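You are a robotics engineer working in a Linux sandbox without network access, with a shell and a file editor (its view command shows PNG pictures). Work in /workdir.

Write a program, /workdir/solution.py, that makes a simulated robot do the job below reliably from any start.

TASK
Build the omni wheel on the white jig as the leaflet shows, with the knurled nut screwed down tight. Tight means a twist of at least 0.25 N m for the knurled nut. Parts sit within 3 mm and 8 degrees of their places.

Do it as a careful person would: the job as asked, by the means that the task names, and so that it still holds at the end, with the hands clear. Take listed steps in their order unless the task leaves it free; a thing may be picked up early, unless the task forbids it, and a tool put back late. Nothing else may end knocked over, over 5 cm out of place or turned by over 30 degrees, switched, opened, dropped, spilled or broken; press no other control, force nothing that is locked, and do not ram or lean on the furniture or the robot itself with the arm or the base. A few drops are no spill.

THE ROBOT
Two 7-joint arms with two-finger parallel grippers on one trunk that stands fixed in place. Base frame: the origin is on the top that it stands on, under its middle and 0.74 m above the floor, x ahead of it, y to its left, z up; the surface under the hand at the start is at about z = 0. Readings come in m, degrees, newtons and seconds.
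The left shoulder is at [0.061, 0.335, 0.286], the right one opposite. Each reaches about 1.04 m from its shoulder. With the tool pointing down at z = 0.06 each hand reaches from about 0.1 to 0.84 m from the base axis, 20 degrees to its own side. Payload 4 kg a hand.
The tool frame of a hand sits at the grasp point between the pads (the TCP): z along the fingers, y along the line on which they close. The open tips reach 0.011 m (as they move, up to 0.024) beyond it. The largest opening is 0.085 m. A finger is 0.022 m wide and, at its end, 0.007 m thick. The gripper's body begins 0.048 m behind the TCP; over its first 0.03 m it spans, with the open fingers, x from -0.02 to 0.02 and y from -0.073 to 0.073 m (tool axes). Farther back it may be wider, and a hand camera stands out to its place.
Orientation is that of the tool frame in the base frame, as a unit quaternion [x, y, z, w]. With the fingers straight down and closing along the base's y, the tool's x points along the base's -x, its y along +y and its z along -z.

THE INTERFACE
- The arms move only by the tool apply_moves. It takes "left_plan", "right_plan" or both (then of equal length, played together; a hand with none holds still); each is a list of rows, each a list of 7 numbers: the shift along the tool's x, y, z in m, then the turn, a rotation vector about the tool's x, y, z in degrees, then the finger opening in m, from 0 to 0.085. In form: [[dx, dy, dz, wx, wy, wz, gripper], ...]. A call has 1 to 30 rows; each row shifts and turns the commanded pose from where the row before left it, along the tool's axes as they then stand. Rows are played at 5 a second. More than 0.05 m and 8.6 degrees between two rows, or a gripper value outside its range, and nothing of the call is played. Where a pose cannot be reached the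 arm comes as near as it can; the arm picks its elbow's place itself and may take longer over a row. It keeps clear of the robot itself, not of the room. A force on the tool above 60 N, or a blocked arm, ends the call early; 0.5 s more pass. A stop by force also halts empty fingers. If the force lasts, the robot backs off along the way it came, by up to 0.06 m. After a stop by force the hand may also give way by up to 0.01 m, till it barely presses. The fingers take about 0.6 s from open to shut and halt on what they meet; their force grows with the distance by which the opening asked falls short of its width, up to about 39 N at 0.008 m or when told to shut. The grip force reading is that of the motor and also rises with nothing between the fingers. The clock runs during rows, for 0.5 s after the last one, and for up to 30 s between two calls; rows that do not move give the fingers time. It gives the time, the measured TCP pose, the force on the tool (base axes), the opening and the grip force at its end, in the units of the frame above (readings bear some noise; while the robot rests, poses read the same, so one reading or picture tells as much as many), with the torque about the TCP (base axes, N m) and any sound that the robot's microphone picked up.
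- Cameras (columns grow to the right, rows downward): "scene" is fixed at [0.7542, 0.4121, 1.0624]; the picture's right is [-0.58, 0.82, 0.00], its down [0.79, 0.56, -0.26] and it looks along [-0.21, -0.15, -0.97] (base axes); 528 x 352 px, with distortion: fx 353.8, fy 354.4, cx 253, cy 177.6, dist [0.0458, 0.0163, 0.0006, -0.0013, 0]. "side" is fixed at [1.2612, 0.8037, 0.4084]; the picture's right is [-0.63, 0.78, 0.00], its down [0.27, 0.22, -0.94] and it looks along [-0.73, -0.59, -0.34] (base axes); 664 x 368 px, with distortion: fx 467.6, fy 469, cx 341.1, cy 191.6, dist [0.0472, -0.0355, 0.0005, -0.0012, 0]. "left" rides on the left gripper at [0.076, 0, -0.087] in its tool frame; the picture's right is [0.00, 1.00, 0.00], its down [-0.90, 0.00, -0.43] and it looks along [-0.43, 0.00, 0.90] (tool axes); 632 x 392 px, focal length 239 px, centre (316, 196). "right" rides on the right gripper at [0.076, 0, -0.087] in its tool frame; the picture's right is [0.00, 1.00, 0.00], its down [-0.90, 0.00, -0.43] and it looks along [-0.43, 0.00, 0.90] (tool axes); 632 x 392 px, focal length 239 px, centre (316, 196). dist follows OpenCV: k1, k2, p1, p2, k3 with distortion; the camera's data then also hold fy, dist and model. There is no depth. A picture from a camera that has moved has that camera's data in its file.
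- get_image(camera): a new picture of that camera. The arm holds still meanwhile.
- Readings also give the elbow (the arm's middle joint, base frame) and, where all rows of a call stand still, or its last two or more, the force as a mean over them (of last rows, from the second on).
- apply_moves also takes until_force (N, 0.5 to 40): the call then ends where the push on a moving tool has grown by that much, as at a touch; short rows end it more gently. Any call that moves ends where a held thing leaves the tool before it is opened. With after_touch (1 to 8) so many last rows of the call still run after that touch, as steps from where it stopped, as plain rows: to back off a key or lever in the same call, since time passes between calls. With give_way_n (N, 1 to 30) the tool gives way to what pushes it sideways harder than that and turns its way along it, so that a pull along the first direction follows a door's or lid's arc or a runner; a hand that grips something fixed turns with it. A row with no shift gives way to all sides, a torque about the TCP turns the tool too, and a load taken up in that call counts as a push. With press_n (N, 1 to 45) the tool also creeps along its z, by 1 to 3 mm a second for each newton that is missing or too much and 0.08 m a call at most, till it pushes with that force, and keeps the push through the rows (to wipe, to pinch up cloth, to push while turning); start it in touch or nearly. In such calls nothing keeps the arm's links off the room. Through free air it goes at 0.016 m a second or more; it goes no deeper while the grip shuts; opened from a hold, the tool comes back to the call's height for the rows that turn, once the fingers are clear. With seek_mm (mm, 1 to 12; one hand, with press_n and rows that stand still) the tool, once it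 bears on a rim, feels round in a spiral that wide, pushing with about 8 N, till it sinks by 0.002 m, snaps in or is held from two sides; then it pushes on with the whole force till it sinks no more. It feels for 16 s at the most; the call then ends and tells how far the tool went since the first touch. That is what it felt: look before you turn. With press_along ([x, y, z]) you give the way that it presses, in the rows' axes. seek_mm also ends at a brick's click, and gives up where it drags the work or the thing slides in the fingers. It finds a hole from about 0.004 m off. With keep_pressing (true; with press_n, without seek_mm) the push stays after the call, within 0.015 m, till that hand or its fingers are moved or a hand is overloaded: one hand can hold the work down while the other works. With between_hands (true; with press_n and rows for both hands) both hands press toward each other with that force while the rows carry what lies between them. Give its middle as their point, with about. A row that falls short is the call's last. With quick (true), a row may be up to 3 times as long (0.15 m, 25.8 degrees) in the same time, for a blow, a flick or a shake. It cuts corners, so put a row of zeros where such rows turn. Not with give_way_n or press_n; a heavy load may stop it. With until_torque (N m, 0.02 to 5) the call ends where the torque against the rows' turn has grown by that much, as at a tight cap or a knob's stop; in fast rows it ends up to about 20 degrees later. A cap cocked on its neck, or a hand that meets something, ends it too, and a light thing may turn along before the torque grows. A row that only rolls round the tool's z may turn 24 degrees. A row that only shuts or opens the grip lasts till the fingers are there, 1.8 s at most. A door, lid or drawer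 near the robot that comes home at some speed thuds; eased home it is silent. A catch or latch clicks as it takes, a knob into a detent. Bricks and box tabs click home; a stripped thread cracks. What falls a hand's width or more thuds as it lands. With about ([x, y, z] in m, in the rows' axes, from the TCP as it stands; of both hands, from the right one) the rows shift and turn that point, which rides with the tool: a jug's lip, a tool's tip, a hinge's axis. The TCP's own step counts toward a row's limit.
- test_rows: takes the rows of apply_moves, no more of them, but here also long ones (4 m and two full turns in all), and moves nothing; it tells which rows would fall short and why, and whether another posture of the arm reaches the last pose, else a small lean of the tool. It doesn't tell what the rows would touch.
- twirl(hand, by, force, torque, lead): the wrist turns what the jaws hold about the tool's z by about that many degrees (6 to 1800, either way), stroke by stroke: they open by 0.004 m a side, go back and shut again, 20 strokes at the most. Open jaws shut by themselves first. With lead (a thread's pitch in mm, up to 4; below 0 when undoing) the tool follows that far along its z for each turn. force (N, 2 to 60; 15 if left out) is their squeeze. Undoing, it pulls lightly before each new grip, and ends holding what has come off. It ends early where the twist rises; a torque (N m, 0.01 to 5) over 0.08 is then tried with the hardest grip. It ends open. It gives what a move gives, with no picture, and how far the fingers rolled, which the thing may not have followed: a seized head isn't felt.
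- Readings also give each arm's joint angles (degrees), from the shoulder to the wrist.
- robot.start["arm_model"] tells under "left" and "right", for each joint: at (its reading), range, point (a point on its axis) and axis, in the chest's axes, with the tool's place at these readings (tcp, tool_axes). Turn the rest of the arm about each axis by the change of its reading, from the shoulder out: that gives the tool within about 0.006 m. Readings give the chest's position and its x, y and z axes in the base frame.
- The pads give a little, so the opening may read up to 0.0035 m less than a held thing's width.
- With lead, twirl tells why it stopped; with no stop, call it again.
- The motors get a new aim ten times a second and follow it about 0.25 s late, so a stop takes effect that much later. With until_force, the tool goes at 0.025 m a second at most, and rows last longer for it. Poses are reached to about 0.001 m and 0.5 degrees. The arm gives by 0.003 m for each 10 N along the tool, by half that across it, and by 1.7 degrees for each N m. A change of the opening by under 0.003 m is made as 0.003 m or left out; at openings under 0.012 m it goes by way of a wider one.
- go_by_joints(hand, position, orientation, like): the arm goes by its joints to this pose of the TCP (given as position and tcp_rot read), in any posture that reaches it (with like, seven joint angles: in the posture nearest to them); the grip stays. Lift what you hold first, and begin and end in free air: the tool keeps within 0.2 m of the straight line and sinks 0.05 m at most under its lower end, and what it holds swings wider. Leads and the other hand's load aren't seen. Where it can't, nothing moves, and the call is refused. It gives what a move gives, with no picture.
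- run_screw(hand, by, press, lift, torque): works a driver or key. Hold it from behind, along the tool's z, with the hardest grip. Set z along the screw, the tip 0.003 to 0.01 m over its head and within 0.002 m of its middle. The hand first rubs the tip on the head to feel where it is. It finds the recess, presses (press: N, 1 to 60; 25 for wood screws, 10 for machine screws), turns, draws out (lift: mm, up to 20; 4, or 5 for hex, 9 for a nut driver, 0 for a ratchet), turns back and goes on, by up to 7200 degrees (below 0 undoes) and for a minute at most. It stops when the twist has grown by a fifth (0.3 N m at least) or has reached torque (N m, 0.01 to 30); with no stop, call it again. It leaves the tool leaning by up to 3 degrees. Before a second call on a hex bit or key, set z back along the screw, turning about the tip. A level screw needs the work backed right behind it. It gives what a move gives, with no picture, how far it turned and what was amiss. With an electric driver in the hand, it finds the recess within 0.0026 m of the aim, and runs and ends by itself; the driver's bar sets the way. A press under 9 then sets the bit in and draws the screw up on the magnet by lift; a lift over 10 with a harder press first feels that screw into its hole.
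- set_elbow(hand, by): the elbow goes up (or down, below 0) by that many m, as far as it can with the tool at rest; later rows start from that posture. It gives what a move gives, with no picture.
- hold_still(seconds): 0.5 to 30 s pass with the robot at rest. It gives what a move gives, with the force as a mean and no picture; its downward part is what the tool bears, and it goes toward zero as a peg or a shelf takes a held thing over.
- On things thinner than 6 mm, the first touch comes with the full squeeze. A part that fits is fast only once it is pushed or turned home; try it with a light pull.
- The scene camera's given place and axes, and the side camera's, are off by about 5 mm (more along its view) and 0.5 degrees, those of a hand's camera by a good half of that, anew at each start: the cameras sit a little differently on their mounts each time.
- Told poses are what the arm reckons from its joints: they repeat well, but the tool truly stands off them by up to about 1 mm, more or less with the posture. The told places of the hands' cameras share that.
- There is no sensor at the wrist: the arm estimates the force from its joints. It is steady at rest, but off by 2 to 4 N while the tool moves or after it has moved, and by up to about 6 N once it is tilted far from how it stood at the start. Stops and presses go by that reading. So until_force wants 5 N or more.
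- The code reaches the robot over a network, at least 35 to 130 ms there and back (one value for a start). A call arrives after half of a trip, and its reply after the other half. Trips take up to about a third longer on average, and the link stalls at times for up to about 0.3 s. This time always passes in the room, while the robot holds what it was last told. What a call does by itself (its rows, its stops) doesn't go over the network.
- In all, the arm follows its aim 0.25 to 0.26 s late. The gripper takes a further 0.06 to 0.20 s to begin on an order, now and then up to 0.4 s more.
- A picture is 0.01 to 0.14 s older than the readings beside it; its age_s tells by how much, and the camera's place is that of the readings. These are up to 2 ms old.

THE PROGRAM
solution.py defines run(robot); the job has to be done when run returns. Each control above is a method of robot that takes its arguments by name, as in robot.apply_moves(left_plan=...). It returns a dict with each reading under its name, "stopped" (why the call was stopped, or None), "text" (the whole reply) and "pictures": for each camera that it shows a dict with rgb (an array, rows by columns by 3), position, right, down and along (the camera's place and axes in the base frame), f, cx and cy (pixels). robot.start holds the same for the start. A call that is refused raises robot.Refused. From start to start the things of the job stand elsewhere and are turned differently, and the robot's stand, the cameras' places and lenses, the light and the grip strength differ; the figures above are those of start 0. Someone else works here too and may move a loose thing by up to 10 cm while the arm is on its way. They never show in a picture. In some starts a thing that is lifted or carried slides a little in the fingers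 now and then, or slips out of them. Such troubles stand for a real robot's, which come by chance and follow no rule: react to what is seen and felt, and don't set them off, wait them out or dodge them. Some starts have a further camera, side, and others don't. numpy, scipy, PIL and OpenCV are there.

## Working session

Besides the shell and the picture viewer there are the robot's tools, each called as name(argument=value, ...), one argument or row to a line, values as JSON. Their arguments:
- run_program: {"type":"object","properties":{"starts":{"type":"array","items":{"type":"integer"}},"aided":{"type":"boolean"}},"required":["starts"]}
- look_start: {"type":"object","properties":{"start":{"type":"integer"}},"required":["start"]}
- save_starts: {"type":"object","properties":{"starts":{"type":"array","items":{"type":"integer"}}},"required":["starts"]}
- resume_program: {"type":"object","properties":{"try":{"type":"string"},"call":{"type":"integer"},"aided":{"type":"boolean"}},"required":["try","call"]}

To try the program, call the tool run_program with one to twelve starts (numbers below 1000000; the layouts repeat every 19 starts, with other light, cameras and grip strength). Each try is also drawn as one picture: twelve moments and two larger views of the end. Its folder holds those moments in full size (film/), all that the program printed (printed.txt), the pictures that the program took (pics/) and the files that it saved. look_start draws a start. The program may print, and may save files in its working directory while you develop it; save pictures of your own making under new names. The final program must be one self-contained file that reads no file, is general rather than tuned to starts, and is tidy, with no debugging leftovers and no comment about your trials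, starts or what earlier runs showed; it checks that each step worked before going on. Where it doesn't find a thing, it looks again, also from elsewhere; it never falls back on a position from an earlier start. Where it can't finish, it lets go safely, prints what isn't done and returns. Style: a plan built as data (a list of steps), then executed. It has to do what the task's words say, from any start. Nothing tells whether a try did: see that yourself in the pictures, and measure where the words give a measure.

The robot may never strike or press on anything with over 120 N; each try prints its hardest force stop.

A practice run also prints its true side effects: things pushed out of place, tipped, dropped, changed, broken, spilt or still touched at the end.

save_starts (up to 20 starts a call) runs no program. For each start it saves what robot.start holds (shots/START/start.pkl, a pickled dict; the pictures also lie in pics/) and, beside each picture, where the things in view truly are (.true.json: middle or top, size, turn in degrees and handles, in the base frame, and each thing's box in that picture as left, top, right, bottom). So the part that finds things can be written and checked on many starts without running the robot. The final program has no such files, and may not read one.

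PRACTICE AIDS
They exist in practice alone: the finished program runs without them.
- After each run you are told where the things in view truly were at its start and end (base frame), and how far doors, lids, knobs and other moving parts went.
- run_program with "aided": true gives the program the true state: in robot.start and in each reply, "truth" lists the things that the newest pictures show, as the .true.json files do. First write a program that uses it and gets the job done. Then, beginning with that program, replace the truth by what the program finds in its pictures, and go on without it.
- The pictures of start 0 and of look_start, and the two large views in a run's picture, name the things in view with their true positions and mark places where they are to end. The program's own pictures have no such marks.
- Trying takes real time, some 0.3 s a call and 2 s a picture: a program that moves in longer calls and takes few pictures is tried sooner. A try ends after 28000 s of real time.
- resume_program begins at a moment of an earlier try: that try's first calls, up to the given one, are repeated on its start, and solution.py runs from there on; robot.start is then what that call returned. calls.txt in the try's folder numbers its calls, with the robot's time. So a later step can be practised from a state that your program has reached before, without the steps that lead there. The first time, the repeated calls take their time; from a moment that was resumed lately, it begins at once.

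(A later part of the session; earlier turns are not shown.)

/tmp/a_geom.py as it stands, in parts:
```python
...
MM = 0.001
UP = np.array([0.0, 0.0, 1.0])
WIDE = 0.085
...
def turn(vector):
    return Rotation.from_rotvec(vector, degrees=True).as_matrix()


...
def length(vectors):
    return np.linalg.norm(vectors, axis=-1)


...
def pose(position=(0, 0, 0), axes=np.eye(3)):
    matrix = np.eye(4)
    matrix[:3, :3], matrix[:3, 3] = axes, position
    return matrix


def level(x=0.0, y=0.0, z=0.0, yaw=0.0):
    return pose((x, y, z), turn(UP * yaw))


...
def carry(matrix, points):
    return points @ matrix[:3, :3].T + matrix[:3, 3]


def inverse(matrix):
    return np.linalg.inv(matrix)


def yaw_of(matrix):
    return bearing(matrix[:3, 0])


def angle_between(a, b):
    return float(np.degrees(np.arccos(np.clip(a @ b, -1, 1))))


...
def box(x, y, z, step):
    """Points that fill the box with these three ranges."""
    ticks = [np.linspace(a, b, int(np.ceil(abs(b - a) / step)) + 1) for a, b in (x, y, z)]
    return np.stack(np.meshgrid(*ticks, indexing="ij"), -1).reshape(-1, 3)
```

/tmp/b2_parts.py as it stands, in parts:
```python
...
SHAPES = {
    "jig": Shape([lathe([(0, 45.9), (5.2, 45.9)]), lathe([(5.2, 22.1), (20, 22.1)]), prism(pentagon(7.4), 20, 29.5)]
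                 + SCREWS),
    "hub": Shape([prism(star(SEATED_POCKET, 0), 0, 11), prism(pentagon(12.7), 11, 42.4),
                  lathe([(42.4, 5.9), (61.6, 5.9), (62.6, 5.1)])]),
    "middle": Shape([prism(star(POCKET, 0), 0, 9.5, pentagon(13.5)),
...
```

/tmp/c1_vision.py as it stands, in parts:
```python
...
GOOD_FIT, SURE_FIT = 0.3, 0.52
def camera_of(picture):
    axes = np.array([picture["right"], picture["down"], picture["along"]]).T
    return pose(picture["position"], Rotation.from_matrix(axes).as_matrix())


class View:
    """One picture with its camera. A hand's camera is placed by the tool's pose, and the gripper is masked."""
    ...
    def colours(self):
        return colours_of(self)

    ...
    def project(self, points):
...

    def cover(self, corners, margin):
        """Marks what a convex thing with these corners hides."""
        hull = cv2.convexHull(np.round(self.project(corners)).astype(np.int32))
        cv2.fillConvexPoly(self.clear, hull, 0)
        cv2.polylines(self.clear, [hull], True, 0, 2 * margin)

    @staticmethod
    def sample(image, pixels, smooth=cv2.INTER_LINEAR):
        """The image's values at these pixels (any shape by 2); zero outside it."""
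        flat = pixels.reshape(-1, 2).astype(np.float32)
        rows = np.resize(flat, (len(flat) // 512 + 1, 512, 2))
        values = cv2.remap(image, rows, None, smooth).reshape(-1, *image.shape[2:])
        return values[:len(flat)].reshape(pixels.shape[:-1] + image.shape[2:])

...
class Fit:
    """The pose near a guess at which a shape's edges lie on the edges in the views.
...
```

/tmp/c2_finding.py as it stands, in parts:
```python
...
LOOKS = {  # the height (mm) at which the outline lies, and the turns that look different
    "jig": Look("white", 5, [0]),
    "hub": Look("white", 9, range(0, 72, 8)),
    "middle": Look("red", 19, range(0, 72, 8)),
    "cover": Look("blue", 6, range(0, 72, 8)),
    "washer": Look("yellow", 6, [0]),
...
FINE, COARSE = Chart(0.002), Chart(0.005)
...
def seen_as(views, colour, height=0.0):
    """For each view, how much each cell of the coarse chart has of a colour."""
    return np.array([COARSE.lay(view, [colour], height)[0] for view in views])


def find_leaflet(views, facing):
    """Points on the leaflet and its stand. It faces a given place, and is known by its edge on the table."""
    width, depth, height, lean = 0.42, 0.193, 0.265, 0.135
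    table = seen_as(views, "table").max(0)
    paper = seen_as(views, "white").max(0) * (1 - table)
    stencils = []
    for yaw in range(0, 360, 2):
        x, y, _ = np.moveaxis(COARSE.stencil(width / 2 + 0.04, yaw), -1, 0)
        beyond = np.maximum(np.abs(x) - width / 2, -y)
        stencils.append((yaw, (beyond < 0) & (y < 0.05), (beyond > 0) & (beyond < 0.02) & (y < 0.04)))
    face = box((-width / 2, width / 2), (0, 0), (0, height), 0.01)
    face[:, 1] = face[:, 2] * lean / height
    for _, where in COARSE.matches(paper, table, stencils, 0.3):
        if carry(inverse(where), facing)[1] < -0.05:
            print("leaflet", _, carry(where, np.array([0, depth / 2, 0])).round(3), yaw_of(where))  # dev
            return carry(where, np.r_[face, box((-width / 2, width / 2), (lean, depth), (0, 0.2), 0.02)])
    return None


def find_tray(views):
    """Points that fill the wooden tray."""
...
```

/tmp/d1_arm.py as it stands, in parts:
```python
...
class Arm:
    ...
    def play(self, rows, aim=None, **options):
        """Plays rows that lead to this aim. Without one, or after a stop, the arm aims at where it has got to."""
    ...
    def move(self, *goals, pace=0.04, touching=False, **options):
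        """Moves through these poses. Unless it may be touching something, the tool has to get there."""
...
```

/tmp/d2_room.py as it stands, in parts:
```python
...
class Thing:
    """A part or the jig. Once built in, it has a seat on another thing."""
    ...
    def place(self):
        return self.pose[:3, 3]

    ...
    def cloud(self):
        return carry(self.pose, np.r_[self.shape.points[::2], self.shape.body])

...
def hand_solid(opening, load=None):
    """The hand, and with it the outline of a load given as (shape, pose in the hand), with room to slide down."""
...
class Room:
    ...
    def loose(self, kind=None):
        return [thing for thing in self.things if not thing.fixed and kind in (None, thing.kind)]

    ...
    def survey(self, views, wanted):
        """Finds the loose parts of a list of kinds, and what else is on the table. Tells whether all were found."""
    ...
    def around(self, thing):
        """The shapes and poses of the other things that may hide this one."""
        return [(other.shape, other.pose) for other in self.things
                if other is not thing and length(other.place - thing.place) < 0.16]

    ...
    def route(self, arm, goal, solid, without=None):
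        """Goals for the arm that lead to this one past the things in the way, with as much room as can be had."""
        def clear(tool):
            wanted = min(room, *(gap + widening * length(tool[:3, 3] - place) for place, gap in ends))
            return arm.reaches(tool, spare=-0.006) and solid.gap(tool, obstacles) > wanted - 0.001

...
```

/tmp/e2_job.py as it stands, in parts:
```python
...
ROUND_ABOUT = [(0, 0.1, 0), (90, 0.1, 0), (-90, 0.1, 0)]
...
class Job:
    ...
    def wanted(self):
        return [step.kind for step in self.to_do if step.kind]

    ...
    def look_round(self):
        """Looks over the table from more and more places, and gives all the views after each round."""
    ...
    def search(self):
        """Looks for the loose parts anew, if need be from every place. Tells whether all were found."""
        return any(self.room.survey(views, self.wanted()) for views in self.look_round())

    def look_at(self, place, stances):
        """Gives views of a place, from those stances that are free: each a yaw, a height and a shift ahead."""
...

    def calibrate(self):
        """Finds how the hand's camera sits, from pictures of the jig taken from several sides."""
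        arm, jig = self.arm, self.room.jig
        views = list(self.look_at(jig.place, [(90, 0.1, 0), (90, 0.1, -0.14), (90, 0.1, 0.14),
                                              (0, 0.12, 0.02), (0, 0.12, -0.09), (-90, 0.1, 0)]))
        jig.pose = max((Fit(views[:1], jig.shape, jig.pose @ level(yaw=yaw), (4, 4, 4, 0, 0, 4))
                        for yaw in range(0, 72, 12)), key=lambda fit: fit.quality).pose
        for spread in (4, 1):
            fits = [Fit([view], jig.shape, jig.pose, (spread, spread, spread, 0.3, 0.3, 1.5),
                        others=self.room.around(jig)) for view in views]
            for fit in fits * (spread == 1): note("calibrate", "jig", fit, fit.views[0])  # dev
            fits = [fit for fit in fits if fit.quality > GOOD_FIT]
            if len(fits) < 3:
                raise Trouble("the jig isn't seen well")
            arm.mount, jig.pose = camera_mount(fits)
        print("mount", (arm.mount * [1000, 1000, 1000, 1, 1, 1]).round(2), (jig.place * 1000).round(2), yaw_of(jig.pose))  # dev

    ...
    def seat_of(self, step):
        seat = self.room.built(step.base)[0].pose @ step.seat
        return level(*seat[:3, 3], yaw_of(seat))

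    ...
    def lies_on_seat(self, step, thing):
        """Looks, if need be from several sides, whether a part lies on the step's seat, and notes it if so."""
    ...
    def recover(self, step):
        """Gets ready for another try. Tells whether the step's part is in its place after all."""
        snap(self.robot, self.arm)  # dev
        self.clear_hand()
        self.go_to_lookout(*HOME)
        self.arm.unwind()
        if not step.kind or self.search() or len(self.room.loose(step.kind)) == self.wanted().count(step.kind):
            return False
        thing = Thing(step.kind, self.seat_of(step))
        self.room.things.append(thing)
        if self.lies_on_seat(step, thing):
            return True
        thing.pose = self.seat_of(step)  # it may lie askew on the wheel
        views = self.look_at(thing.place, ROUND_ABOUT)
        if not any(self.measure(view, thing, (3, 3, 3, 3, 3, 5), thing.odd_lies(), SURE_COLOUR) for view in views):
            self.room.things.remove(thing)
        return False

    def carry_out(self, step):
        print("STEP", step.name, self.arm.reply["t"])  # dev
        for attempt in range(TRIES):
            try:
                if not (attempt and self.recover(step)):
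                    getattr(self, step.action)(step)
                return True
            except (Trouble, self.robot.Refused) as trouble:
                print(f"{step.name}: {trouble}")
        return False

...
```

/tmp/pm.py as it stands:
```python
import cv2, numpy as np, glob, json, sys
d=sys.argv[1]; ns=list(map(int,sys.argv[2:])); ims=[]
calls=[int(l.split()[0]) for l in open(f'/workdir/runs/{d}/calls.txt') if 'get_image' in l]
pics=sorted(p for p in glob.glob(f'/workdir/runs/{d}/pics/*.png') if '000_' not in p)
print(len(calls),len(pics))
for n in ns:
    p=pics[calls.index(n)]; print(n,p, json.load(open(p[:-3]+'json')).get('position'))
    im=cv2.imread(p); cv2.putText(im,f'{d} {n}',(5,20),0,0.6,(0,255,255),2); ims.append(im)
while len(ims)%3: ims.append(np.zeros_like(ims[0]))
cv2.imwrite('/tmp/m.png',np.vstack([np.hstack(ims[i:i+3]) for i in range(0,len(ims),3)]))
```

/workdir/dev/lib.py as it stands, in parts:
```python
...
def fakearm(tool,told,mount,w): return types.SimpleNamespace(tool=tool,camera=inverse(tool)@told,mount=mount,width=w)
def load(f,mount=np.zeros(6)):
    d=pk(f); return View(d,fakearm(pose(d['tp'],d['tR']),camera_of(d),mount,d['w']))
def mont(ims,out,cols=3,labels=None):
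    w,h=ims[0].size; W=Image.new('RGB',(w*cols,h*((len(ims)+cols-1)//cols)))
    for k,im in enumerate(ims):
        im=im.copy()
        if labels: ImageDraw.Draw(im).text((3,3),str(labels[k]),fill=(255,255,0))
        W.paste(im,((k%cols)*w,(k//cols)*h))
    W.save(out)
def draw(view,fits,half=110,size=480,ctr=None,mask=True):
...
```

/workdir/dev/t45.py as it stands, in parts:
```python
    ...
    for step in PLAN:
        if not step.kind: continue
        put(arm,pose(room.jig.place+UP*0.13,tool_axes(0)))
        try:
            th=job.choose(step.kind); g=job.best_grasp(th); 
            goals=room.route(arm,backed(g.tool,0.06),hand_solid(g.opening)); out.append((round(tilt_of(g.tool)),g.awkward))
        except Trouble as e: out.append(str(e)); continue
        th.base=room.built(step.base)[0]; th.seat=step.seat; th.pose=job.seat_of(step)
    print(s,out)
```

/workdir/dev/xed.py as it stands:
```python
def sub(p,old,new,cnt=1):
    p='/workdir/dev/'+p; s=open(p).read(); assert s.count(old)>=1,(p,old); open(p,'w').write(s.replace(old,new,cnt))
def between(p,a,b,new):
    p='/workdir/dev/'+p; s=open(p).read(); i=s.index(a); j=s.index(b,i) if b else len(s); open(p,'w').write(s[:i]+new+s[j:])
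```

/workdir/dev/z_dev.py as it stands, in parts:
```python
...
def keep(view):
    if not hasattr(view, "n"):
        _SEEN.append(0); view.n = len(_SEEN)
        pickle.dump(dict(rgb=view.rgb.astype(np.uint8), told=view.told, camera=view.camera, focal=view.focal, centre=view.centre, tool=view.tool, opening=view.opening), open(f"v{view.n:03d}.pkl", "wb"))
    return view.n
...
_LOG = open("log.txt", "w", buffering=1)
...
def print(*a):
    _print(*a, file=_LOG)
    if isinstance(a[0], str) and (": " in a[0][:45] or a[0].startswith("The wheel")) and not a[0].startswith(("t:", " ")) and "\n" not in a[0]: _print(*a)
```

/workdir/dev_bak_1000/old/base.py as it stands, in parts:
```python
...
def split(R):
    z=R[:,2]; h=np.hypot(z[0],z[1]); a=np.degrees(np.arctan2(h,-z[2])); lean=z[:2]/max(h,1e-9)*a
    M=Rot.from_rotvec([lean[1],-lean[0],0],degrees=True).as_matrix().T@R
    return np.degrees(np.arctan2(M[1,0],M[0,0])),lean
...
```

```bash
cd /workdir; python3 /tmp/pm.py 049_start1001 206 215 225 229 239 246;  awk '$2>300 && $2<340' runs/049_start1001/calls.txt | tr '\n' ';'
```

```text
73 73
206 /workdir/runs/049_start1001/pics/239_left.png [0.4836, 0.0908, 0.1989]
215 /workdir/runs/049_start1001/pics/249_left.png [0.4686, 0.0792, 0.2104]
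225 /workdir/runs/049_start1001/pics/260_left.png [0.6048, 0.1471, 0.1976]
229 /workdir/runs/049_start1001/pics/264_left.png [0.6955, 0.191, 0.1576]
239 /workdir/runs/049_start1001/pics/275_left.png [0.2709, 0.278, 0.3959]
246 /workdir/runs/049_start1001/pics/283_left.png [0.6952, 0.1909, 0.1777]
214 301.2 s apply_moves;215 301.4 s get_image;216 304.2 s apply_moves;217 304.3 s get_image;218 305.7 s apply_moves;219 306.9 s apply_moves;220 308.0 s apply_moves;221 309.2 s apply_moves;222 310.6 s apply_moves;223 311.9 s apply_moves;224 318.7 s apply_moves;225 318.9 s get_image;226 320.4 s apply_moves;227 321.4 s apply_moves;228 324.7 s apply_moves;229 324.8 s get_image;230 326.1 s apply_moves;231 327.3 s apply_moves;232 328.6 s apply_moves;233 329.6 s apply_moves;234 331.0 s apply_moves;235 332.5 s apply_moves;236 333.7 s apply_moves;237 336.4 s apply_moves;238 338.5 s apply_moves;239 338.7 s get_image;
```

View /tmp/m.png

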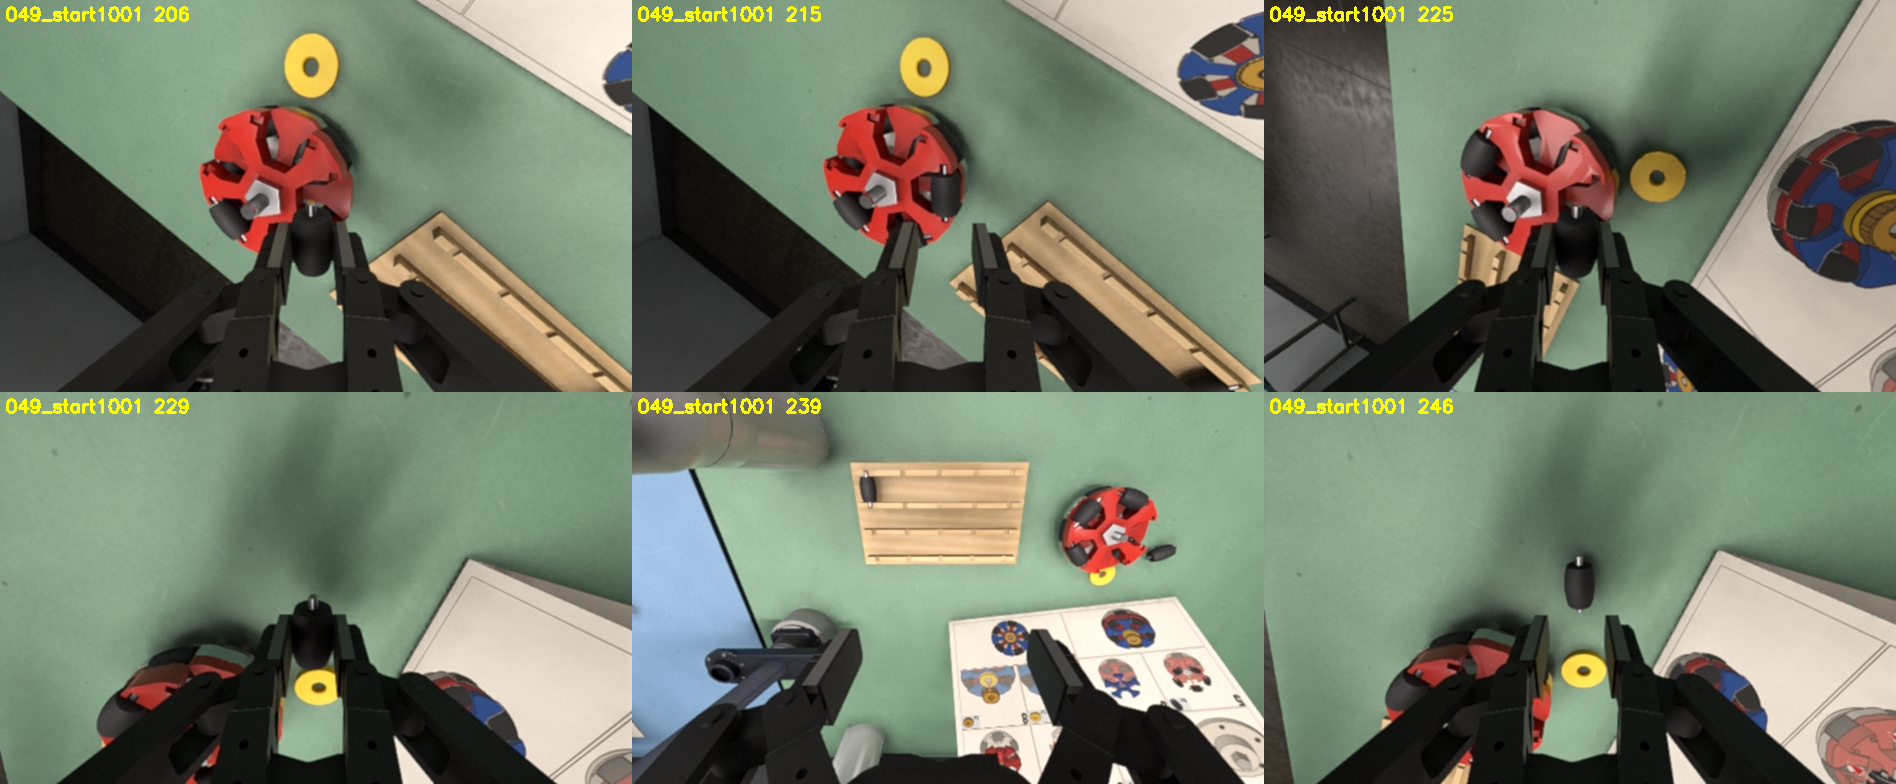

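```bash
cd /workdir/dev; cat > /tmp/e.py <<'EOF'
from xed import *
sub('c2_finding.py','''def find_leaflet(views, facing):''','''def lies_by_colour(views, kind, spots, look_alikes):
    """Poses near these spots, at any tilt, where all the views show a part's colour; the likeliest first.

    The colour counts half where it may be that of a look-alike, which is given by points on it.
    """
    def axes_of(states):
        return turn(states[:, 3:] * [1, 1, 0]) @ turn(states[:, 3:] * UP)

    def scores(states):
        points = states[:, None, :3] + skin @ axes_of(states).transpose(0, 2, 1)
        total = sum(View.sample(image, view.project(points)) for view, image in zip(views, images))
        return (total[..., 0] / np.maximum(total[..., 1], 2) * (points[..., 2] > -MM)).mean(1)

    shape, random, images = SHAPES[kind], np.random.default_rng(0), []
    skin = random.permutation(shape.skin)[:80] - shape.middle
    for view in views:
        share = np.ones(view.clear.shape, np.float32)
        for points in filter(len, look_alikes):
            cv2.fillConvexPoly(share, view.outline(points), 0.5)
        images.append(np.dstack([view.colours[LOOKS[kind].colour] * share, view.clear]))
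    states = np.c_[spots, random.normal(size=spots.shape) * [20, 20, 180]]
    states = states[np.argsort(-scores(states))[:60]]
    for jitter in np.geomspace(1, 0.1, 10)[:, None] * [0.008, 0.008, 0.008, 15, 15, 15]:
        trials = states + np.r_[np.zeros((1, 60, 6)), random.normal(size=(40, 60, 6)) * jitter]
        states = trials[scores(trials.reshape(-1, 6)).reshape(-1, 60).argmax(0), np.arange(60)]
    states = states[np.argsort(-scores(states))]
    print("   colour", scores(states[[0, 5, 20, 59]]).round(2), (states[0] * [1000, 1000, 1000, 1, 1, 1]).round())  # dev
    return [pose(place, axes) @ pose(-shape.middle) for place, axes in zip(states[:, :3], axes_of(states))]


def find_leaflet(views, facing):''')
sub('c1_vision.py','''    def cover(self, corners, margin):
        """Marks what a convex thing with these corners hides."""
        hull = cv2.convexHull(np.round(self.project(corners)).astype(np.int32))
        cv2.fillConvexPoly(self.clear, hull, 0)
        cv2.polylines(self.clear, [hull], True, 0, 2 * margin)
''','''    def outline(self, points):
        return cv2.convexHull(np.round(self.project(points)).astype(np.int32))

    def cover(self, corners, margin):
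        """Marks what a convex thing with these corners hides."""
        cv2.fillConvexPoly(self.clear, self.outline(corners), 0)
        cv2.polylines(self.clear, [self.outline(corners)], True, 0, 2 * margin)
''')
sub('e2_job.py','''        """Looks for the loose parts anew, if need be from every place. Tells whether all were found."""
        return any(self.room.survey(views, self.wanted()) for views in self.look_round())
''','''        """Looks for the loose parts anew, if need be from every place. Returns the views."""
        for views in self.look_round():
            if self.room.survey(views, self.wanted()):
                break
        return views
''')
between('e2_job.py','''        if not step.kind or self.search() or len(''','''    def carry_out(self, step):''','''        if not step.kind:
            return False
        views = self.search()
        if len(self.room.loose(step.kind)) < self.wanted().count(step.kind):
            thing = Thing(step.kind, self.seat_of(step))
            self.room.things.append(thing)
            if self.lies_on_seat(step, thing):
                return True
            self.room.things.remove(thing)
            self.find_fallen(step.kind, views)
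        return False

''')
sub('e2_job.py','''    def calibrate(self):''','''    def find_fallen(self, kind, views):
        """Seeks a part that may lie askew on something: by its colour in these views, then from close by."""
        room, shape = self.room, SHAPES[kind]
        look_alikes = [room.leaflet, room.tray]
        look_alikes += [thing.cloud() for thing in room.things if LOOKS[thing.kind].colour == LOOKS[kind].colour]
        top = cv2.morphologyEx(np.uint8(seen_as(views, "table").max(0) > 0.5), cv2.MORPH_CLOSE, np.ones((41, 41)))
        spots = np.concatenate([COARSE.points[::3, ::3][top[::3, ::3] > 0] + UP * z for z in (0.01, 0.03, 0.05, 0.07)])
        thing = Thing(kind, lies_by_colour(views, kind, spots, look_alikes)[0])
        room.things.append(thing)
        close = list(self.look_at(thing.place * [1, 1, 0] + UP * 0.04, ROUND_ABOUT))
        lies = lies_by_colour(views + close, kind, thing.place + box(*[(-0.03, 0.03)] * 3, 0.004), look_alikes)
        fit = max((Fit(close or views, shape, lie, (2, 2, 2, 4, 4, 4), others=room.around(thing)) for lie in lies[:20]),
                  key=lambda fit: fit.quality)
        fallen(self, kind, views, close, fit)  # dev
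        thing.pose = fit.pose
        if fit.quality < GOOD_FIT:
            room.things.remove(thing)

    def calibrate(self):''')
EOF
PYTHONPATH=. python3 /tmp/e.py
cat >> z_dev.py <<'EOF'
def fallen(job, kind, views, close, fit):
    room = job.room; n = len(_SEEN)
    ids = [keep(v) for v in views], [keep(v) for v in close]
    pickle.dump(dict(kind=kind, ids=ids, pose=fit.pose, q=fit.quality, things=[(t.kind, t.pose, t.fixed) for t in room.things[:-1]], leaflet=room.leaflet, tray=room.tray, truth=getattr(job, "_truth", None)), open(f"fallen{len(_SEEN):03d}.pkl", "wb"))
    print(f"  FALLEN {len(_SEEN)} {kind} mid {(carry(fit.pose, fit.shape.middle) * 1000).round(1)} yaw {yaw_of(fit.pose):.0f} tilt {angle_between(fit.pose[:3, 2], UP):.0f} q {fit.quality:.2f} close {len(close)}")
EOF
cat > z_drop2.py <<'EOF'


# ---- dev only: lets parts fall on purpose near the jig, to try the recovery
TRIES = 14
_NAMES = dict(hub="hub plate", middle="middle plate", cover="cover plate", washer="thrust washer", nut="knurled nut", roller="wheel roller")
_travel, _carry_out = Job.travel, Job.carry_out
def _drop(self, why):
    arm = self.arm; self._mode -= 1; kind = self.held.kind; at = (arm.tool @ self.in_hand)[:3, 3]
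    _LOG.write(f"INJECT {why} {kind} at {at.round(3)} off {length((at - self.room.jig.place)[:2]) * 1000:.0f}\n")
    self.robot.apply_moves(**{arm.hand + "_plan": [[0, 0, 0, 0, 0, 0, min(arm.width + 0.012, WIDE)]] * 3})
    arm.play([np.zeros(6)] * 2, arm.aim)
def snap(robot, arm):
    pass
_search = Job.search
def search(self):
    views = _search(self); kind = self.to_do[0].kind
    if kind:
        t = self.robot.get_image(camera="scene").get("truth") or []
        t += self.robot.get_image(camera=self.arm.hand).get("truth") or []
        t = {(*x["centre"], x["yaw"], x["tilt"]) for x in t if x["name"] == _NAMES[kind]}
        self._truth = t
        if kind != "roller": _LOG.write(f"  TRUTH {kind} {t} survey {[(x.place * 1000).round() for x in self.room.loose(kind)]}\n")
    return views
def travel(self, goal, opening=None):
    if self.held and self._mode > 0 and length((goal[:3, 3] - self.room.jig.place)[:2]) < 0.1 and self.held.kind == self.to_do[0].kind and sys._getframe(1).f_code.co_name == "bring":
        arm = self.arm
        goals = self.room.route(arm, goal, hand_solid(arm.width, (self.held.shape, self.in_hand)), self.held)
        way = arm.way(goals, 0.005)
        far = dict(hub=0.085, middle=0.1, cover=0.1, washer=0.075, nut=0.075, roller=0.07)[self.held.kind]
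        near = [k for k, t in enumerate(way) if length(((t @ self.in_hand)[:3, 3] - self.room.jig.place)[:2]) < far]
        if near:
            k = near[int(self._rng.integers(len(near)))]
            arm.move(*[g for g in goals if any(g is w for w in way[:k])], way[k]); _drop(self, "late")
    return _travel(self, goal, opening)
def carry_out(self, step):
    if not hasattr(self, "_rng"): self._rng = np.random.default_rng(int(self.robot.start["pictures"]["scene"]["rgb"].sum()))
    self._mode = 0 if step.kind == "roller" else 2
    return _carry_out(self, step)
import sys
Job.travel, Job.carry_out, Job.search = travel, carry_out, search
EOF
cat > t46.py <<'EOF'
import sys; sys.path.insert(0,'dev')
from lib import *
import json
def pv(run,name):
    d=json.load(open(f'/workdir/runs/{run}/pics/{name}.json')); d['rgb']=np.array(Image.open(f'/workdir/runs/{run}/pics/{name}.png').convert('RGB'))
    return d
run='049_start1011'
calls=[int(l.split()[0]) for l in open(f'/workdir/runs/{run}/calls.txt') if 'get_image' in l]
pics=sorted(p for p in glob.glob(f'/workdir/runs/{run}/pics/*.png') if '000_' not in p)
CAM=pose((0.076,0,-0.087),np.array([[0,1,0],[-0.902,0,-0.432],[-0.432,0,0.902]]).T); CAM[:3,:3]=Rotation.from_matrix(CAM[:3,:3]).as_matrix()
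def V(n):
    d=pv(run,os.path.basename(pics[calls.index(n)])[:-4]); told=camera_of(d)
    return View(d,fakearm(told@inverse(CAM),told,np.zeros(6)+1e-9,0.085))
views=[V(n) for n in (48,50,52,54,56,58,60,62)]; close=[V(n) for n in (65,67,69)]
jig=Thing('jig',level(0.505,0.202,0,0)); leaflet=find_leaflet(views,jig.place); tray=find_tray(views)
la=[leaflet,tray,jig.cloud()]
top = cv2.morphologyEx(np.uint8(seen_as(views, "table").max(0) > 0.5), cv2.MORPH_CLOSE, np.ones((41, 41)))
spots = np.concatenate([COARSE.points[::3, ::3][top[::3, ::3] > 0] + UP * z for z in (0.01, 0.03, 0.05, 0.07)])
print(len(spots)); t=time.time()
l=lies_by_colour(views,'hub',spots,la); print(time.time()-t)
l=lies_by_colour(views+close,'hub',l[0][:3,3]+box(*[(-0.03, 0.03)] * 3, 0.004),la); print(time.time()-t)
fits=[Fit(close,SHAPES['hub'],x,(2,2,2,4,4,4),others=[(jig.shape,jig.pose)]) for x in l[:20]]; print(time.time()-t)
for f in fits: print((carry(f.pose,f.shape.middle)*1000).round(1),round(yaw_of(f.pose)%72),round(angle_between(f.pose[:3,2],UP)),round(f.quality,2))
f=max(fits,key=lambda f:f.quality)
mont([draw(v,f) for v in close],'/tmp/m.png')
EOF
cd ..; python3 dev/t46.py
```

```text
leaflet 0.8976131081581116 [ 0.552 -0.135  0.   ] -170.0
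19104
   colour [0.69 0.58 0.53 0.41] [  24. -350.   50.   58.   75.  189.]
1.0292460918426514
   colour [0.65 0.61 0.58 0.52] [ -16. -321.   58.  -55.  -67.  -56.]
1.9934895038604736
2.0207650661468506
[ -16.2 -320.7   57.6] 27 86 0.0
[  27.  -320.9   68.3] 6 60 0.0
[  20.4 -327.4   67.6] 7 56 0.0
[  23.  -324.9   63.7] 9 52 0.0
[  22.2 -325.5   64.3] 10 51 0.0
[  29.4 -319.2   65.7] 8 50 0.0
[  20.3 -325.1   71.3] 11 47 0.0
[  18.7 -330.6   63. ] 10 48 0.0
[  16.7 -329.6   69.5] 10 48 0.0
[  15.9 -329.3   65.6] 13 46 0.0
[  14.2 -331.5   61.7] 15 49 0.0
[  10.2 -338.1   63.1] 12 47 0.0
[  13.2 -332.5   61.4] 15 47 0.0
[ -14.1 -372.1   53.6] 25 29 0.0
[ -14.9 -373.1   63.2] 24 27 0.0
[  -8.5 -367.3   62.9] 17 28 0.0
[  -8.3 -367.1   67.8] 18 29 0.0
[  -7.6 -363.8   43.3] 28 23 0.0
[ -11.9 -369.5   44.5] 27 23 0.0
[  15.9 -330.7   58. ] 14 39 0.0
```

```bash
cd /workdir; ls; cmp solution.py final_040.py && echo same; wc -l solution.py dev/*.py | tail -70; diff -r dev_bak_1030 dev --exclude='*.pyc' --exclude='__pycache__' -q
```

```text
__pycache__
dev
dev_bak_0500
dev_bak_0720
dev_bak_1000
dev_bak_1030
final_040.py
m_scene.png
pics
runs
shots
solution.py
start0
t.png
t0.png
t1.png
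same
   102 dev/a_geom.py
    86 dev/b1_shapes.py
    20 dev/b2_parts.py
    59 dev/ba.py
    43 dev/ba2.py
   212 dev/c1_vision.py
   184 dev/c2_finding.py
     3 dev/chk.py
   146 dev/d1_arm.py
   195 dev/d2_room.py
   103 dev/e1_grips.py
   495 dev/e2_job.py
    31 dev/fake.py
    48 dev/lib.py
    12 dev/t1.py
     6 dev/t10.py
    11 dev/t11.py
    10 dev/t12.py
     9 dev/t13.py
     7 dev/t14.py
    10 dev/t15.py
    34 dev/t16.py
    31 dev/t17.py
    15 dev/t18.py
    12 dev/t19.py
     8 dev/t2.py
    14 dev/t20.py
     6 dev/t21.py
    22 dev/t22.py
     6 dev/t23.py
    30 dev/t24.py
    22 dev/t25.py
    23 dev/t26.py
    14 dev/t27.py
    35 dev/t28.py
    32 dev/t29.py
    11 dev/t3.py
    16 dev/t30.py
    16 dev/t31.py
    18 dev/t32.py
    24 dev/t33.py
    28 dev/t34.py
     9 dev/t35.py
    14 dev/t36.py
    15 dev/t37.py
    13 dev/t38.py
    15 dev/t39.py
    13 dev/t4.py
    37 dev/t40.py
    29 dev/t41.py
    25 dev/t42.py
    14 dev/t43.py
    21 dev/t44.py
    17 dev/t45.py
    25 dev/t46.py
    17 dev/t5.py
    26 dev/t6.py
    26 dev/t7.py
     6 dev/t8.py
    31 dev/t9.py
     4 dev/xed.py
    18 dev/z_cal.py
    13 dev/z_data.py
    30 dev/z_dev.py
    21 dev/z_drop.py
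    40 dev/z_drop2.py
    24 dev/z_flip.py
    13 dev/z_probe.py
    46 dev/z_truth.py
  4238 total
Only in dev: NOTES.md
Only in dev: ba.py
Only in dev: ba2.py
Only in dev: build.sh
Files dev_bak_1030/c1_vision.py and dev/c1_vision.py differ
Files dev_bak_1030/c2_finding.py and dev/c2_finding.py differ
Only in dev: c6.npy
Only in dev: c6b.npy
Only in dev: c6c.npy
Only in dev: chk.py
Files dev_bak_1030/e2_job.py and dev/e2_job.py differ
Only in dev: fake.py
Only in dev: final.sh
Only in dev: lib.py
Only in dev: mkprobe.sh
Only in dev: old
Only in dev: p6.pkl
Only in dev: t1.py
Only in dev: t10.py
Only in dev: t11.py
Only in dev: t12.py
Only in dev: t13.py
Only in dev: t14.py
Only in dev: t15.py
Only in dev: t16.py
Only in dev: t17.py
Only in dev: t18.py
Only in dev: t19.py
Only in dev: t2.py
Only in dev: t20.py
Only in dev: t21.py
Only in dev: t22.py
Only in dev: t23.py
Only in dev: t24.py
Only in dev: t25.py
Only in dev: t26.py
Only in dev: t27.py
Only in dev: t28.py
Only in dev: t29.py
Only in dev: t3.py
Only in dev: t30.py
Only in dev: t31.py
Only in dev: t32.py
Only in dev: t33.py
Only in dev: t34.py
Only in dev: t35.py
Only in dev: t36.py
Only in dev: t37.py
Only in dev: t38.py
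Only in dev: t39.py
Only in dev: t4.py
Only in dev: t40.py
Only in dev: t41.py
Only in dev: t42.py
Only in dev: t43.py
Only in dev: t44.py
Only in dev: t45.py
Only in dev: t46.py
Only in dev: t5.py
Only in dev: t6.py
Only in dev: t7.py
Only in dev: t8.py
Only in dev: t9.py
Only in dev: xed.py
Only in dev: z_cal.py
Only in dev: z_data.py
Only in dev: z_dev.py
Only in dev: z_drop.py
Only in dev: z_drop2.py
Only in dev: z_flip.py
Only in dev: z_probe.py
Only in dev: z_truth.py
```

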